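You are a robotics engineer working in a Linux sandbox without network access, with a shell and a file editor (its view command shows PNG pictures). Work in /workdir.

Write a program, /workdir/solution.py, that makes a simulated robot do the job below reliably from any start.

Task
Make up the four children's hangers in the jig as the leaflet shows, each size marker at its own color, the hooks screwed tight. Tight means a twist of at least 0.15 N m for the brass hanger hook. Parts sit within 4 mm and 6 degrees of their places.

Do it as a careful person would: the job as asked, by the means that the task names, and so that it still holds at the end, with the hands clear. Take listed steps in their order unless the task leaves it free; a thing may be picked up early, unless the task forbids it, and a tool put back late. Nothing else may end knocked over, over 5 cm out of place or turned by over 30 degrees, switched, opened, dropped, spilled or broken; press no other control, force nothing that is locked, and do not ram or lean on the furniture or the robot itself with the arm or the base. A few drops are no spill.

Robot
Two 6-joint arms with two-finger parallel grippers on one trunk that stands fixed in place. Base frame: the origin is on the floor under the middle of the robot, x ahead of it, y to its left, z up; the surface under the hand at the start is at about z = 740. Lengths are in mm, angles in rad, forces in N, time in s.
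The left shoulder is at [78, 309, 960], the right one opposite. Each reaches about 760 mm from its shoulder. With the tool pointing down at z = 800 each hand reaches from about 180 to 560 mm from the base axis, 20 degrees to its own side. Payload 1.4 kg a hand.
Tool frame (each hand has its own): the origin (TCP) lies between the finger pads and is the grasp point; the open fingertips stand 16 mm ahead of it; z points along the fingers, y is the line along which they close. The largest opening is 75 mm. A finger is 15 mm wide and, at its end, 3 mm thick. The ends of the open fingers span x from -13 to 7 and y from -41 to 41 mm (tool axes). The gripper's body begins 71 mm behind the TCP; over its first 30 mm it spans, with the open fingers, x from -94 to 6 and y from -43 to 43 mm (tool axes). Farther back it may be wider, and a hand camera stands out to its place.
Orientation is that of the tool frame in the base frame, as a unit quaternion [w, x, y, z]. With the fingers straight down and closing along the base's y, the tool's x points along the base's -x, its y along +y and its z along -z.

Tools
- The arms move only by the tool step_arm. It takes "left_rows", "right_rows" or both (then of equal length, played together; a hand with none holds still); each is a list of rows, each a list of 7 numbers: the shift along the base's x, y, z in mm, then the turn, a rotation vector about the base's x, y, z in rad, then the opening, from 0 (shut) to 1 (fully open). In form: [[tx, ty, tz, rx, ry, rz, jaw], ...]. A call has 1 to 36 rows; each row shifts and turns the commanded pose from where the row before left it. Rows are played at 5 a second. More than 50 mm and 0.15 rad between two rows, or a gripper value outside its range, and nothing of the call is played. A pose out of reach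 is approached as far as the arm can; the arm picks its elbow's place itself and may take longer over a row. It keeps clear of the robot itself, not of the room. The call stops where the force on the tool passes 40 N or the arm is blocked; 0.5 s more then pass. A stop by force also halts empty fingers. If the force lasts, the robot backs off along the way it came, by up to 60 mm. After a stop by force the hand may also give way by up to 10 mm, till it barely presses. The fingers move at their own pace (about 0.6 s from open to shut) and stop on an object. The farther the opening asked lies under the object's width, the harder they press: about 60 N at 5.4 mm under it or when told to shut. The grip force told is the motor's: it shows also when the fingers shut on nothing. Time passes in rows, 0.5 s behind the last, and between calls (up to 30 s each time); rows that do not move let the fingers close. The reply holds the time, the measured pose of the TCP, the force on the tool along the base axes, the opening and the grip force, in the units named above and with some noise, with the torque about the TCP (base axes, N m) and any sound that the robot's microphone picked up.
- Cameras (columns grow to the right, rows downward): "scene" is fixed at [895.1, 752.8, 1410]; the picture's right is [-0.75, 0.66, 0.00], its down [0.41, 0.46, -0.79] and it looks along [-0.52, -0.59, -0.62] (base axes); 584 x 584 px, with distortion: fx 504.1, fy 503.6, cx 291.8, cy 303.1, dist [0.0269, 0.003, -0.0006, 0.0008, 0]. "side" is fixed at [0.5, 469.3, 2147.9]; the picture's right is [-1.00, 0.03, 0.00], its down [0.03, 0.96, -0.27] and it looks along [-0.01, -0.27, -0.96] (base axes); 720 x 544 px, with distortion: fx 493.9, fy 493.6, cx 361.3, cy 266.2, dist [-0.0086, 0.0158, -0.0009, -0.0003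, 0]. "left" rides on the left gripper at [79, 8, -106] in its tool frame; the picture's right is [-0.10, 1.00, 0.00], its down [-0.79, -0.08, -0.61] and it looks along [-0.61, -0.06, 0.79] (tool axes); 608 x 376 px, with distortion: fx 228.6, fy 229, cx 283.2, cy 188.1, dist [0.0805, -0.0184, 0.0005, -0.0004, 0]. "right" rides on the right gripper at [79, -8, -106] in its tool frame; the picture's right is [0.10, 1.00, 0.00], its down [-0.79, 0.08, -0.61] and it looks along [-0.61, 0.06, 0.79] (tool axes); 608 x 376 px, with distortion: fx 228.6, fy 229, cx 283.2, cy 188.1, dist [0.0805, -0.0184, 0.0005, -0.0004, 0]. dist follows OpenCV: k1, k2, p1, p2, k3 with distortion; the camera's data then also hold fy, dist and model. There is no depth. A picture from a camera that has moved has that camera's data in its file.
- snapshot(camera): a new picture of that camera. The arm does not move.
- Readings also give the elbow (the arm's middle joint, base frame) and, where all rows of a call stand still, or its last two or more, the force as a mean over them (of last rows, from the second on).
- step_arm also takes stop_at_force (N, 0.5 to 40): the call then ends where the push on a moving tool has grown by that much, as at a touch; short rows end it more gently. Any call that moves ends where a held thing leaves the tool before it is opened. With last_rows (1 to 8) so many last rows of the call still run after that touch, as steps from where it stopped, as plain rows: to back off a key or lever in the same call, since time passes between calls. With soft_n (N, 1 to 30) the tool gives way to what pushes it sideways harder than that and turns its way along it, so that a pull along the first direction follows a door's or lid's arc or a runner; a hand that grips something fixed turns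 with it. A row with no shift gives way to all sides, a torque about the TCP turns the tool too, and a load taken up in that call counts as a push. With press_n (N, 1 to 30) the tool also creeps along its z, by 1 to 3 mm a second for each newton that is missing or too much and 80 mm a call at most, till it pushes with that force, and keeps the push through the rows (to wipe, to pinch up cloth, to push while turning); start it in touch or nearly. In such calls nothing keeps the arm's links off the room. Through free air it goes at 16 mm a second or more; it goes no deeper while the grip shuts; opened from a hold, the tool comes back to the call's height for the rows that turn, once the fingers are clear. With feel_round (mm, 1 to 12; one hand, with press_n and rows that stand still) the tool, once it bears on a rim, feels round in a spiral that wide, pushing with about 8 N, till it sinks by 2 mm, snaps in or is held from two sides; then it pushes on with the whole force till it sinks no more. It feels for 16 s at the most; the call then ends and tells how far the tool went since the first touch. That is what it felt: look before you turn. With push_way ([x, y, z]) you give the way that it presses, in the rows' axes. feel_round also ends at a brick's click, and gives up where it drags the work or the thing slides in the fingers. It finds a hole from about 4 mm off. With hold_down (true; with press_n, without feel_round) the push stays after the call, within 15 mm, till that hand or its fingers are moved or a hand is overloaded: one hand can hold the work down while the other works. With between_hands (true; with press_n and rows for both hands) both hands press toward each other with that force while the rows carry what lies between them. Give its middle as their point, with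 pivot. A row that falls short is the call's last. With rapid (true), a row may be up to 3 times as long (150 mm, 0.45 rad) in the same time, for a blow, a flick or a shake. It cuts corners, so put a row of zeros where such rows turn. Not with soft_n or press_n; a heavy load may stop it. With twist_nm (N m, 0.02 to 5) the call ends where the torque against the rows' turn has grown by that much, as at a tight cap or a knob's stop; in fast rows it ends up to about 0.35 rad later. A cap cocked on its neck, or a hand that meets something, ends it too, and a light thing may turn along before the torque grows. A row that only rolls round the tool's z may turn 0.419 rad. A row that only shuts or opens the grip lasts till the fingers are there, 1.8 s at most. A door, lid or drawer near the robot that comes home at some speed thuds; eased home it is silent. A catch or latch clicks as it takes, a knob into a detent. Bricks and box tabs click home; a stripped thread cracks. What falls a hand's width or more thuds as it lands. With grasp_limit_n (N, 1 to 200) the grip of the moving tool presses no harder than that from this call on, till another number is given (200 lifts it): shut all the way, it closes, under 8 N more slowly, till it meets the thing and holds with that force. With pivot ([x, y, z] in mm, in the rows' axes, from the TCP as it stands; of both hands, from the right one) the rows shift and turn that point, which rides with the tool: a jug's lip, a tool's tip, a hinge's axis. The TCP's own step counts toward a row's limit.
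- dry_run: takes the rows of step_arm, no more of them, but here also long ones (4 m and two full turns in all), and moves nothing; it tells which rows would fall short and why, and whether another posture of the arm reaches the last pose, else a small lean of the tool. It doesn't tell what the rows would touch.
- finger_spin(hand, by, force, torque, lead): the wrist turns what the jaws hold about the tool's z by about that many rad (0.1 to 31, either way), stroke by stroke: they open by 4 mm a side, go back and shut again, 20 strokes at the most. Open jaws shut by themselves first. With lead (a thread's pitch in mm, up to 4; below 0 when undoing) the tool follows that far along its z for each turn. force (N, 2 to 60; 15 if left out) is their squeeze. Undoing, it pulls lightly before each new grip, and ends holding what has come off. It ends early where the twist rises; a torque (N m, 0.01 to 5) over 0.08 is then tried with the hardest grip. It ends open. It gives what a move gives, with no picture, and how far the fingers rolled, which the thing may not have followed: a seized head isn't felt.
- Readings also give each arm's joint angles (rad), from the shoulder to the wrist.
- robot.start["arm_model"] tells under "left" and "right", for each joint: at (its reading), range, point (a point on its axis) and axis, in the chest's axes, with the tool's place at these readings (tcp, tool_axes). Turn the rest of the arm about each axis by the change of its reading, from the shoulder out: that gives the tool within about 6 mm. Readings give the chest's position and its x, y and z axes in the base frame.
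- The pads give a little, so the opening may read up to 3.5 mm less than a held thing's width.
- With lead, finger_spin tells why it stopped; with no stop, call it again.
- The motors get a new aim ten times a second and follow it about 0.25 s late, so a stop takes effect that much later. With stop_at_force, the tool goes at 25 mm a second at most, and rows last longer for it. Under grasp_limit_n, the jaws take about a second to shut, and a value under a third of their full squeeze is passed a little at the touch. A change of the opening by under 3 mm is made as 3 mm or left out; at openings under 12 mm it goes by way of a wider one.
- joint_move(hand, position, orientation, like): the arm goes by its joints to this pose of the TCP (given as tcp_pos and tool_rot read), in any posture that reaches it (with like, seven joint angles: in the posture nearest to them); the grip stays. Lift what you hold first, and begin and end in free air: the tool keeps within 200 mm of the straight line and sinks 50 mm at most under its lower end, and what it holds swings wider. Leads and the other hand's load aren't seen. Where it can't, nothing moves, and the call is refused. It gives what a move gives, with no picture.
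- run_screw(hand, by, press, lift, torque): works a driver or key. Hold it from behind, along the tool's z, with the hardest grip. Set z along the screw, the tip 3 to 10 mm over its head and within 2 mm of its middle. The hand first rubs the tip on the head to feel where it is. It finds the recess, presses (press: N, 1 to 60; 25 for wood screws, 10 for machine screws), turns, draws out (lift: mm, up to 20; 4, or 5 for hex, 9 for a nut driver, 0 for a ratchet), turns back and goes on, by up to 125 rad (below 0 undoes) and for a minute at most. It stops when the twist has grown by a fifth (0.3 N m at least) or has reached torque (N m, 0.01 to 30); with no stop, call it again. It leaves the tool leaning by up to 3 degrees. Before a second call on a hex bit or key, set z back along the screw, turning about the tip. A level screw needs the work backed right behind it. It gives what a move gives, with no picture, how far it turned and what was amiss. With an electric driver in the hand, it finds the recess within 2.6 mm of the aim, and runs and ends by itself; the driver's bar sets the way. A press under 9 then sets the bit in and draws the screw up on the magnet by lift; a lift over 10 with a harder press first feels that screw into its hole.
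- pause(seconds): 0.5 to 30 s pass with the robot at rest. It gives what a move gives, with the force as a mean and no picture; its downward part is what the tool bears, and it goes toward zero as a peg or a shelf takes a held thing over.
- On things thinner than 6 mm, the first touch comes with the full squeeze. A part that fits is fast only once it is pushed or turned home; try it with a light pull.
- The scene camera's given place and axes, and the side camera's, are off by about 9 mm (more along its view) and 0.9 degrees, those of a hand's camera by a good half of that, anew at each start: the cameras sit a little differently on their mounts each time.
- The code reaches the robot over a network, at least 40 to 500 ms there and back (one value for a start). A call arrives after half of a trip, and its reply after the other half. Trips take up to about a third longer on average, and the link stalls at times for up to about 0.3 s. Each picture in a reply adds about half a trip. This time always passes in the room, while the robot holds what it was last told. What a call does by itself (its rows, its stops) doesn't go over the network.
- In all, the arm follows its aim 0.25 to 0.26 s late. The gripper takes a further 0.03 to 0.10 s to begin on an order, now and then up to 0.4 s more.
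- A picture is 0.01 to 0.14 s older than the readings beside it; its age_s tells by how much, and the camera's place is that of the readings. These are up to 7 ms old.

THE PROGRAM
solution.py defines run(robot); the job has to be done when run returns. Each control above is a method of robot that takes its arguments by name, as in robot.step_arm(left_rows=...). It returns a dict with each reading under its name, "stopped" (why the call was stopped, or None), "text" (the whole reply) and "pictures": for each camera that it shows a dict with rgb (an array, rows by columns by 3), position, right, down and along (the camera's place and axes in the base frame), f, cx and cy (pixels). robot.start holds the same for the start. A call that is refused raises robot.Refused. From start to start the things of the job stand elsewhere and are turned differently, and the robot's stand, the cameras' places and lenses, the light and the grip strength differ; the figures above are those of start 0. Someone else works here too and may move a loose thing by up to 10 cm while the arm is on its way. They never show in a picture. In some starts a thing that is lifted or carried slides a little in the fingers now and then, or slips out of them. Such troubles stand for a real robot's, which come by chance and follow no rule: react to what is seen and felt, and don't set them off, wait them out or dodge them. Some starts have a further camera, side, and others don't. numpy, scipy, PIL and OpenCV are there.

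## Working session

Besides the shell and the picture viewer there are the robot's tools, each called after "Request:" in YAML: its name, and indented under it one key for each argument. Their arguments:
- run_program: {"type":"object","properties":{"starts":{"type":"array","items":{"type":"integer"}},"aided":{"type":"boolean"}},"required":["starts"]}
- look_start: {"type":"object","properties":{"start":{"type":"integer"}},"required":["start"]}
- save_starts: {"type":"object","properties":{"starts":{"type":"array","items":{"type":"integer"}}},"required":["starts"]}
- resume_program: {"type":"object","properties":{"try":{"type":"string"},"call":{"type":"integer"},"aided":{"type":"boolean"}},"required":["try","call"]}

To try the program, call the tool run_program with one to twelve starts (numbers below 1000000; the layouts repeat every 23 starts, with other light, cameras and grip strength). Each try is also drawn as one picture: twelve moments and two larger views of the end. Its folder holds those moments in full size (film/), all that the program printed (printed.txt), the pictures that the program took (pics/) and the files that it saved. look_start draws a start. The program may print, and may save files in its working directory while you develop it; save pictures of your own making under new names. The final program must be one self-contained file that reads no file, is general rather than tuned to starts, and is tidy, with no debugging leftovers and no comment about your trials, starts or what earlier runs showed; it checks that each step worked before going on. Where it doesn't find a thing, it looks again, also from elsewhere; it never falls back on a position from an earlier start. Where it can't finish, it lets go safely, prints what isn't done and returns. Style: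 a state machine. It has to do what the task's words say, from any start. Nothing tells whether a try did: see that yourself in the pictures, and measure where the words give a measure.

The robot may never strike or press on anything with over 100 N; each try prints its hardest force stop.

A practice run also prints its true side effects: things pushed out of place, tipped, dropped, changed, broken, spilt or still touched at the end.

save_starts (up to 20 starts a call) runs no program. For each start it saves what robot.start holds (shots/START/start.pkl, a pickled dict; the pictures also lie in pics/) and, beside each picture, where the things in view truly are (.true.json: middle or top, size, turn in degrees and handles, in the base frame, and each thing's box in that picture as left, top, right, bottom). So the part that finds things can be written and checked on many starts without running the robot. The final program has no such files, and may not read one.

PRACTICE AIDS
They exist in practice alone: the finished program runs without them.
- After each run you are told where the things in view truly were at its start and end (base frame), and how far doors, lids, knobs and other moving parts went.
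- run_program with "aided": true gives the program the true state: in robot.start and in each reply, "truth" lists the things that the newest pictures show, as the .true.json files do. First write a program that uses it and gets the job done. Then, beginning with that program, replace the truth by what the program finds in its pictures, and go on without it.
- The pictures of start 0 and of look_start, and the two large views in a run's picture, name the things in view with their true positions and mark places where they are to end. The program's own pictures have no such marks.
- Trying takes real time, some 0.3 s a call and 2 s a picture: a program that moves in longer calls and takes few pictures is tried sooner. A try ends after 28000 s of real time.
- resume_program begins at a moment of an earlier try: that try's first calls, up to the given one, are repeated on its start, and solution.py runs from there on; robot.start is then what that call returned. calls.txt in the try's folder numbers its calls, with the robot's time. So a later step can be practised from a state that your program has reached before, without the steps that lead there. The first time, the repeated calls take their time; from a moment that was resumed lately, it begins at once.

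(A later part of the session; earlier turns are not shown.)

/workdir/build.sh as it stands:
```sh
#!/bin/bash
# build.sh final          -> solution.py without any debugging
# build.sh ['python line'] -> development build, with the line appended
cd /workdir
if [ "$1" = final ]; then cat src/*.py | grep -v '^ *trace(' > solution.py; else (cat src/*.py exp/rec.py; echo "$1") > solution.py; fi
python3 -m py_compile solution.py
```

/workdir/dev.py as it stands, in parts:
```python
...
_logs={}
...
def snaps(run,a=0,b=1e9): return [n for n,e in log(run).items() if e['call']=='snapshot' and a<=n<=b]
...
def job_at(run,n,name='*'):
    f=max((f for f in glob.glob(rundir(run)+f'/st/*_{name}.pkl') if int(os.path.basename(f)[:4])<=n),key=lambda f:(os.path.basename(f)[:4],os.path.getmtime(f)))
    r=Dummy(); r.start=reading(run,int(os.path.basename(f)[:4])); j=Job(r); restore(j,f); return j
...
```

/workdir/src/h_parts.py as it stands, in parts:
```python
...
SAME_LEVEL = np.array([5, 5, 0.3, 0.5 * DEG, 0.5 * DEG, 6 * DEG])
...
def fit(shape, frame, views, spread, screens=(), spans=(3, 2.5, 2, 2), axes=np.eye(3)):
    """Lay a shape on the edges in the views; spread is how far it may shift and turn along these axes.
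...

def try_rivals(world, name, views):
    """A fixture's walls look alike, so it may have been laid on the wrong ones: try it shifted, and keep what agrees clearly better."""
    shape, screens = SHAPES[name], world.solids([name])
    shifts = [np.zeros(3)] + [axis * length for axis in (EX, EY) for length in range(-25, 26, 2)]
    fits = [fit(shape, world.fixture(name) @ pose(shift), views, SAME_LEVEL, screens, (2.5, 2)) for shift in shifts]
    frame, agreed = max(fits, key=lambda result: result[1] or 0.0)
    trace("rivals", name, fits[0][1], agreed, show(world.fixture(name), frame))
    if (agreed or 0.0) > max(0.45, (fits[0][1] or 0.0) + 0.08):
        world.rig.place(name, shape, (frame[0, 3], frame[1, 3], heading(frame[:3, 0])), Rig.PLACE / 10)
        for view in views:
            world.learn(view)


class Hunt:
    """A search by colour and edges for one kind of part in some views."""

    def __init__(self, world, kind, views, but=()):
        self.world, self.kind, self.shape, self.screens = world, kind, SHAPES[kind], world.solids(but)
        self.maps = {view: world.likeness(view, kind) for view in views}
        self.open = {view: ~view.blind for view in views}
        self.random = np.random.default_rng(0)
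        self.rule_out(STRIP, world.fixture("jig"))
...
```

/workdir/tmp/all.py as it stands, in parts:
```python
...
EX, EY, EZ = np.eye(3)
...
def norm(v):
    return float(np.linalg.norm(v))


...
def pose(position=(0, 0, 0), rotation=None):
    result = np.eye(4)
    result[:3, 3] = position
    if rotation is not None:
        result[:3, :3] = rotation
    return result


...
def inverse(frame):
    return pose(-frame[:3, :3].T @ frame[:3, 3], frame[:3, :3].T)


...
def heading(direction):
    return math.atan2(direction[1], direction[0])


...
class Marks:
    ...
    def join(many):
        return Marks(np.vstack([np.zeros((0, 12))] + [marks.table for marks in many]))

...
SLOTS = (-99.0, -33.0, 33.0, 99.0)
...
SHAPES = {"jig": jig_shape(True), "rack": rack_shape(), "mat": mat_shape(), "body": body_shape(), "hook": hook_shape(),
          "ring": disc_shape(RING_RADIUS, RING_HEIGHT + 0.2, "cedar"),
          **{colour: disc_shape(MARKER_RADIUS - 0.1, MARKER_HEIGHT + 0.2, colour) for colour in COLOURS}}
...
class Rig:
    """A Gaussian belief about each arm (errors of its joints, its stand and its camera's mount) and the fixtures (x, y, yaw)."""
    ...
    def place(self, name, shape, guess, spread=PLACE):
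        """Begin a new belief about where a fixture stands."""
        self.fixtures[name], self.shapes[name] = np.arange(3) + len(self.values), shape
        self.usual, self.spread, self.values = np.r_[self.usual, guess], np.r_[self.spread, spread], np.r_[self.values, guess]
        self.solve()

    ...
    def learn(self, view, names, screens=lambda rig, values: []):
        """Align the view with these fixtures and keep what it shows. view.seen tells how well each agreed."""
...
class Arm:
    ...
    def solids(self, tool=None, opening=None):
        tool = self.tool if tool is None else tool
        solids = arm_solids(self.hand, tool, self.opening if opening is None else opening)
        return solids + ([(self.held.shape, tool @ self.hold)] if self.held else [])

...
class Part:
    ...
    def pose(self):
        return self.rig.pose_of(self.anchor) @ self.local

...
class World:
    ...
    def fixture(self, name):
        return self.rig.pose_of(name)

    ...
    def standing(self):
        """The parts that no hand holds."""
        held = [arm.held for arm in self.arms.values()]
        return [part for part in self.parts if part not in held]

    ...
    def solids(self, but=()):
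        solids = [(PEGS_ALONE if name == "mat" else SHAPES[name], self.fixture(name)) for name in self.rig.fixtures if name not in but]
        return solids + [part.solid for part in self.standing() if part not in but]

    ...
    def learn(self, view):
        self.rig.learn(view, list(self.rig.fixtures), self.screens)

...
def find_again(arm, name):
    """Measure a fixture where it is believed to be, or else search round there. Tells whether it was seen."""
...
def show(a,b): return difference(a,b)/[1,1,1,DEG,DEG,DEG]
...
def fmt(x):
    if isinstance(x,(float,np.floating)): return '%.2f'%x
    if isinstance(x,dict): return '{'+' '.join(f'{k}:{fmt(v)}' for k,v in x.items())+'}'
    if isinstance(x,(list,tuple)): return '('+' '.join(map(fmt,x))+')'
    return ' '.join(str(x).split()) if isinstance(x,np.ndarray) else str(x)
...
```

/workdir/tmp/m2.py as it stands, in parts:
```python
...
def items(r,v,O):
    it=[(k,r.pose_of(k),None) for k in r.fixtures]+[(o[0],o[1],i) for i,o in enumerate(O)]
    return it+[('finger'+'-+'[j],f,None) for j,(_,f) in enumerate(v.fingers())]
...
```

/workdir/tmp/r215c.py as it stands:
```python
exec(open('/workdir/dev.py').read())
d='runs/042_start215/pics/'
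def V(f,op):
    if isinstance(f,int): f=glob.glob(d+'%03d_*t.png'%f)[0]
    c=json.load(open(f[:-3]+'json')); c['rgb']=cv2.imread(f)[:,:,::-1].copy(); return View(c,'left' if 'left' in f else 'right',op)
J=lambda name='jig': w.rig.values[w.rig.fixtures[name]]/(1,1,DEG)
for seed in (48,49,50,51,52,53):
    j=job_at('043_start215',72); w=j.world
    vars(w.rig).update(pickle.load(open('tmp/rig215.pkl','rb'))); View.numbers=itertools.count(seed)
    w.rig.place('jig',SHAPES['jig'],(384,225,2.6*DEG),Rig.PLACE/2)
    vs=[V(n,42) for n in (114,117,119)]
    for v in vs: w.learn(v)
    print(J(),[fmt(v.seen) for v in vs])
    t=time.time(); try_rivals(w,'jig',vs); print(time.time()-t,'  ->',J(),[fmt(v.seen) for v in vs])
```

```bash
cd /workdir && python3 - <<'E'
import re
f='src/h_parts.py'; s=open(f).read()
a=s.index('def try_rivals'); b=s.index('class Hunt:')
s=s[:a]+'''def try_rivals(world, name, views):
    """A fixture's walls and slots look alike, so it may have been laid on the wrong ones: shift it while that agrees clearly better."""
    shape, pitch = SHAPES[name], SLOTS[1] - SLOTS[0]
    shifts = [np.zeros(3), EX * pitch, -EX * pitch] + [axis * length for axis in (EX, EY) for length in range(-25, 26, 2)]
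    for _ in range(3):
        frame, screens = world.fixture(name), world.solids([name])
        fits = [fit(shape, frame @ pose(shift), views, SAME_LEVEL, screens, (2.5, 2)) for shift in shifts]
        frame, agreed = max(fits, key=lambda result: result[1] or 0.0)
        trace("rivals", name, [q for _, q in fits[:3]], agreed, show(world.fixture(name), frame))
        if (agreed or 0.0) < max(0.45, (fits[0][1] or 0.0) + 0.06):
            return
        world.rig.place(name, shape, (frame[0, 3], frame[1, 3], heading(frame[:3, 0])), Rig.PLACE / 10)
        for view in views:
            world.learn(view)


'''+s[b:]
open(f,'w').write(s)
E
cat > tmp/r215f.py <<'E'
exec(open('/workdir/dev.py').read())
J=lambda: inverse(w.fixture('rack'))@w.fixture('jig')
T=[]
def trace(*a): T.append(a)
rng=np.random.default_rng(1)
class A: pass
bad=tot=0
for run in sorted(glob.glob('runs/039*')+glob.glob('runs/041*')+glob.glob('runs/031*'))[::2]:
    run=os.path.basename(run)
    ns=[int(l.split()[0]) for l in open(f'runs/{run}/trace.txt') if 'seen jig' in l]
    for n in sorted(set(ns[:1]+ns[-1:])):
        row=[]
        for k in range(5):
            j=job_at(run,n+1); w=j.world; a=J()
            vs=[view(run,q) for q in snaps(run,0,n)[-3:]]
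            sh=[(0,0,0),(66*rng.choice((-1,1)),0,0),(rng.uniform(-100,100),0,0),(0,rng.uniform(-40,40),0),(*rng.uniform(-70,70,2),0)][k]
            # move the belief without loosening it
            if k:
                d=np.zeros(len(w.rig.values)); d[w.rig.fixtures['jig'][:2]]=(w.fixture('jig')[:3,:3]@sh)[:2]
                w.rig.usual=w.rig.usual+d; w.rig.values=w.rig.values+d
                w.rig.lessons={q:(r,s+r@d[:r.shape[1]]) for q,(r,s) in w.rig.lessons.items()}
            def look_round(*x):
                for v in vs: w.learn(v)
                return vs
            T.clear(); ok=find_again(j.left,'jig'); e=norm(J()[:3,3]-a[:3,3]); tot+=1; bad+=e>1.5
            r=[t for t in T if t[0]=='rivals']
            row.append(fmt(r[0][2]) if k==0 and e<1.5 else f"{np.round(sh[:2]).astype(int)}{'' if ok else ' LOST'} r{len(r)-1} {e:.1f}{' BAD' if e>1.5 else ''}")
        print(run,n,' | '.join(row),flush=True)
    _logs.clear()
print(bad,tot)
E
timeout 560 python3 -c "exec(open('tmp/r215f.py').read())"
```

```text
031_start46 107 (0.78 0.61 0.66) | [66  0] r1 0.0 | [51  0] r0 0.2 | [ 0 -4] r0 3.4 BAD | [-31  -2] r0 0.0
031_start46 1406 (0.65 0.48 0.51) | [66  0] r0 66.1 BAD | [25  0] r0 0.0 | [ 0 -3] r0 0.0 | [-34  48] r0 0.0
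031_start53 100 (0.74 0.60 0.60) | [66  0] r1 0.1 | [-84   0] r0 0.1 | [  0 -18] r0 0.1 | [-40  20] r0 0.1
031_start53 1751 (0.59 0.42 0.42) | [-66   0] r0 65.9 BAD | [84  0] r0 0.0 | [  0 -23] r0 0.1 | [-17 -26] r0 0.1
031_start57 110 (0.75 0.61 0.63) | [66  0] r1 0.0 | [31  0] r0 0.0 | [  0 -13] r0 0.0 | [-60 -34] r0 0.0
031_start57 1614 (0.69 0.52 0.49) | [-66   0] r0 66.0 BAD | [45  0] r0 1.1 | [  0 -17] r0 1.3 | [38 41] r0 1.1
031_start62 110 (0.80 0.68 0.65) | [66  0] r1 0.5 | [57  0] r0 0.5 | [ 0 37] r0 0.6 | [-44 -15] r0 0.5
031_start62 1528 (0.76 0.53 0.62) | [-66   0] r0 66.0 BAD | [88  0] r0 0.0 | [  0 -10] r0 0.1 | [ 66 -30] r0 0.0
031_start64 341 (0.73 0.57 0.52) | [66  0] r0 66.0 BAD | [61  0] r1 65.9 BAD | [ 0 -4] r1 0.2 | [-16  41] r0 0.2
039_start161 107 (0.77 0.62 0.63) | [-66   0] r1 0.0 | [8 0] r0 7.9 BAD | [ 0 14] r0 0.0 | [  1 -50] r0 0.0
039_start161 1471 (0.65 0.47 0.49) | [66  0] r0 66.0 BAD | [59  0] r0 0.0 | [  0 -31] r0 0.0 | [-30 -56] r0 0.0
039_start169 103 (0.76 0.59 0.68) | [-66   0] r1 1.2 | [-84   0] r1 1.2 | [  0 -38] r0 1.1 | [ 35 -23] r1 1.2
039_start169 1850 (0.65 0.46 0.52) | [-66   0] r0 66.1 BAD | [-7  0] r0 0.1 | [ 0 25] r0 0.1 | [-67 -61] r0 0.1
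039_start179 311 (0.80 0.63 0.60) | [66  0] r0 66.0 BAD | [11  0] r0 0.1 | [ 0 27] r0 0.1 | [-35 -14] r0 0.1
039_start183 107 (0.81 0.67 0.68) | [66  0] r1 0.0 | [-88   0] r0 0.1 | [  0 -18] r1 0.1 | [ 34 -52] r0 0.1
039_start183 1563 (0.73 0.55 0.53) | [-66   0] r0 66.0 BAD | [8 0] r0 0.0 | [  0 -16] r0 0.0 | [  0 -65] r0 0.0
041_start165 110 (0.75 0.59 0.62) | [66  0] r1 0.1 | [-24   0] r0 0.1 | [ 0 -6] r1 0.1 | [62 44] r0 0.1
041_start165 629 (0.67 0.50 0.48) | [-66   0] r0 66.0 BAD | [-23   0] r0 0.3 | [  0 -18] r0 0.3 | [-31  30] r0 0.3
041_start170 103 (0.82 0.66 0.67) | [-66   0] r1 0.2 | [-58   0] r0 0.3 | [ 0 15] r1 0.2 | [-33 -15] r0 0.2
041_start170 1270 (0.71 0.56 0.52) | [-66   0] r0 66.0 BAD | [-61   0] r0 1.6 BAD | [  0 -29] r0 1.4 | [ 50 -39] r0 1.6 BAD
16 100
```

```bash
cd /workdir && python3 - <<'E'
f='src/h_parts.py'; s=open(f).read()
old='''        frame, screens = world.fixture(name), world.solids([name])
        fits = [fit(shape, frame @ pose(shift), views, SAME_LEVEL, screens, (2.5, 2)) for shift in shifts]
'''
new='''        frames = [world.fixture(name) @ pose(shift) for shift in shifts]
        fits = [fit(shape, frame, views, SAME_LEVEL, [(part.shape, frame @ part.local) for part in bodies], (2.5, 2)) for frame in frames]
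'''
assert old in s
s=s.replace(old,new).replace('''    shifts = [np.zeros(3), EX * pitch''','''    bodies = [part for part in world.standing() if part.kind == "body" and part.anchor == name]
    shifts = [np.zeros(3), EX * pitch''')
open(f,'w').write(s)
E
timeout 570 python3 -c "exec(open('tmp/r215f.py').read())"
```

```text
031_start46 107 (0.78 0.61 0.66) | [66  0] r1 0.0 | [51  0] r0 0.2 | [ 0 -4] r0 3.4 BAD | [-31  -2] r0 0.0
031_start46 1406 (0.58 0.49 0.49) | [66  0] r1 0.0 | [25  0] r0 0.0 | [ 0 -3] r0 0.0 | [-34  48] r0 0.0
031_start53 100 (0.74 0.60 0.60) | [66  0] r1 0.1 | [-84   0] r0 0.1 | [  0 -18] r0 0.1 | [-40  20] r0 0.1
031_start53 1751 (0.52 0.43 0.43) | [-66   0] r1 0.1 | [84  0] r0 0.0 | [  0 -23] r0 0.1 | [-17 -26] r0 0.1
031_start57 110 (0.75 0.61 0.62) | [66  0] r1 0.0 | [31  0] r0 0.0 | [  0 -13] r0 0.0 | [-60 -34] r0 0.0
031_start57 1614 (0.62 0.51 0.48) | [-66   0] r1 1.2 | [45  0] r0 1.1 | [  0 -17] r0 1.3 | [38 41] r0 1.1
031_start62 110 (0.80 0.67 0.65) | [66  0] r1 0.5 | [57  0] r0 0.5 | [ 0 37] r0 0.6 | [-44 -15] r0 0.5
031_start62 1528 (0.67 0.52 0.57) | [-66   0] r1 0.1 | [88  0] r0 0.0 | [  0 -10] r0 0.1 | [ 66 -30] r0 0.0
031_start64 341 (0.70 0.61 0.55) | [66  0] r1 0.2 | [61  0] r1 65.9 BAD | [ 0 -4] r1 0.2 | [-16  41] r0 0.2
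039_start161 107 (0.77 0.62 0.63) | [-66   0] r1 0.0 | [8 0] r0 7.9 BAD | [ 0 14] r0 0.0 | [  1 -50] r0 0.0
039_start161 1471 (0.57 0.47 0.48) | [66  0] r1 0.0 | [59  0] r0 0.0 | [  0 -31] r0 0.0 | [-30 -56] r0 0.0
039_start169 103 (0.76 0.59 0.68) | [-66   0] r1 1.2 | [-84   0] r1 1.2 | [  0 -38] r0 1.1 | [ 35 -23] r1 1.2
039_start169 1850 (0.58 0.46 0.49) | [-66   0] r1 0.1 | [-7  0] r0 0.1 | [ 0 25] r0 0.1 | [-67 -61] r0 0.1
039_start179 311 (0.77 0.68 0.63) | [66  0] r1 0.1 | [11  0] r0 0.1 | [ 0 27] r0 0.1 | [-35 -14] r0 0.1
039_start183 107 (0.81 0.67 0.67) | [66  0] r1 0.0 | [-88   0] r0 0.1 | [  0 -18] r1 0.1 | [ 34 -52] r0 0.1
039_start183 1563 (0.65 0.53 0.53) | [-66   0] r1 0.0 | [8 0] r0 0.0 | [  0 -16] r0 0.0 | [  0 -65] r0 0.0
041_start165 110 (0.75 0.59 0.62) | [66  0] r1 0.1 | [-24   0] r0 0.1 | [ 0 -6] r1 0.1 | [62 44] r0 0.1
041_start165 629 (0.57 0.46 0.45) | [-66   0] r1 0.3 | [-23   0] r0 0.3 | [  0 -18] r0 0.3 | [-31  30] r0 0.3
041_start170 103 (0.82 0.66 0.67) | [-66   0] r1 0.2 | [-58   0] r0 0.3 | [ 0 15] r1 0.2 | [-33 -15] r0 0.2
041_start170 1270 (0.60 0.53 0.50) | [-66   0] r1 1.4 | [-61   0] r0 1.6 BAD | [  0 -29] r0 1.4 | [ 50 -39] r0 1.6 BAD
5 100
```

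```bash
cd /workdir && python3 - <<'E'
f='src/h_parts.py'; s=open(f).read()
s=s.replace('''    bodies = [part for part in world.standing() if part.kind == "body" and part.anchor == name]
''','''    riders = [part for part in world.standing() if part.anchor == name]
''').replace("for part in bodies], (2.5, 2))","for part in riders], (2.5, 2))")
open(f,'w').write(s)
E
sed -e 's/for k in range(5)/for k in range(2)/; s/\[::2\]:/[1::2]:/; s/T.clear(); ok=/t0=time.time(); T.clear(); ok=/; s/,flush=True/,round(time.time()-t0),flush=True/' tmp/r215f.py > tmp/r215g.py; timeout 570 python3 -c "exec(open('tmp/r215g.py').read())"
```

```text
031_start48 104 (0.75 0.60 0.64) | [66  0] r1 0.1 3
031_start48 1475 (0.67 0.53 0.57) | [-66   0] r1 0.7 6
031_start54 98 (0.80 0.64 0.71) | [-66   0] r1 0.1 3
031_start54 1511 (0.71 0.51 0.59) | [-66   0] r1 0.1 4
031_start58 105 (0.79 0.67 0.61) | [-66   0] r1 0.1 3
031_start58 1521 (0.78 0.65 0.61) | [66  0] r1 0.1 4
031_start61 100 (0.80 0.62 0.68) | [-66   0] r1 1.3 3
031_start61 1355 (0.77 0.63 0.66) | [66  0] r1 0.0 4
031_start63 98 (0.72 0.60 0.55) | [66  0] r1 0.3 3
031_start63 1836 (0.56 0.45 0.45) | [-66   0] r1 1.7 BAD 6
031_start66 102 (0.76 0.62 0.60) | [66  0] r1 0.1 3
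031_start66 1482 (0.67 0.56 0.53) | [66  0] r1 0.1 4
039_start162 112 (0.78 0.61 0.64) | [66  0] r1 0.1 3
039_start162 1819 (0.76 0.63 0.63) | [-66   0] r1 0.1 4
039_start172 110 (0.78 0.63 0.65) | [-66   0] r1 0.0 3
039_start172 1571 (0.72 0.58 0.56) | [66  0] r1 0.0 4
039_start180 95 (0.76 0.66 0.59) | [66  0] r0 66.3 BAD 2
039_start180 1380 (0.68 0.55 0.54) | [66  0] r1 0.1 4
039_start192 97 (0.75 0.59 0.68) | [66  0] r1 0.1 3
039_start192 1486 (0.62 0.46 0.51) | [-66   0] r1 0.0 4
041_start166 104 (0.84 0.71 0.68) | [66  0] r1 0.2 3
041_start175 658 (0.71 0.57 0.58) | [66  0] r1 0.1 3
041_start175 933 (0.73 0.58 0.58) | [-66   0] r1 0.1 4
2 46
```

```bash
cd /workdir && python3 -c "exec(open('tmp/r215c.py').read())" | grep -e '->' | cut -c1-140; ./build.sh final && cp solution.py tmp/final_044.py && rm -rf tmp/src_044 && cp -r src tmp/src_044 && grep -n "trace\|Rec\b" solution.py | head; grep -n "def try_rivals" -A17 solution.py; ls runs | grep -E "start(187|189|191|194|196|197|198|200|201|204|205|238)$"
```

```text
2.4838039875030518   -> [378.6 224.1   2.8] ['{jig:0.71 mat:0.90}', '{jig:0.79 rack:0.95 mat:0.68}', '{jig:0.80 rack:1.00 mat:0.90}']
1.1321547031402588   -> [382.8 224.1   2.7] ['{jig:0.29 mat:0.90}', '{jig:0.79 rack:0.95 mat:0.70}', '{jig:0.79 rack:1.00 mat:0.89}']
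1.1317470073699951   -> [382.8 224.    2.8] ['{jig:0.47 mat:0.89}', '{jig:0.78 rack:0.95 mat:0.70}', '{jig:0.80 rack:1.00 mat:0.91}']
2.4504237174987793   -> [378.6 224.1   2.8] ['{jig:0.71 mat:0.90}', '{jig:0.79 rack:0.95 mat:0.68}', '{jig:0.80 rack:1.00 mat:0.90}']
2.5028090476989746   -> [378.6 224.1   2.8] ['{jig:0.71 mat:0.89}', '{jig:0.79 rack:0.96 mat:0.68}', '{jig:0.80 rack:1.00 mat:0.90}']
1.1559438705444336   -> [382.8 224.1   2.8] ['{jig:0.58 mat:0.89}', '{jig:0.79 rack:0.95 mat:0.70}', '{jig:0.80 rack:1.00 mat:0.91}']
1430:def try_rivals(world, name, views):
1431-    """A fixture's walls and slots look alike, so it may have been laid on the wrong ones: shift it while that agrees clearly better."""
1432-    shape, pitch = SHAPES[name], SLOTS[1] - SLOTS[0]
1433-    riders = [part for part in world.standing() if part.anchor == name]
1434-    shifts = [np.zeros(3), EX * pitch, -EX * pitch] + [axis * length for axis in (EX, EY) for length in range(-25, 26, 2)]
1435-    for _ in range(3):
1436-        frames = [world.fixture(name) @ pose(shift) for shift in shifts]
1437-        fits = [fit(shape, frame, views, SAME_LEVEL, [(part.shape, frame @ part.local) for part in riders], (2.5, 2)) for frame in frames]
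1438-        frame, agreed = max(fits, key=lambda result: result[1] or 0.0)
1439-        if (agreed or 0.0) < max(0.45, (fits[0][1] or 0.0) + 0.06):
1440-            return
1441-        world.rig.place(name, shape, (frame[0, 3], frame[1, 3], heading(frame[:3, 0])), Rig.PLACE / 10)
1442-        for view in views:
1443-            world.learn(view)
1444-
1445-
1446-class Hunt:
1447-    """A search by colour and edges for one kind of part in some views."""
```

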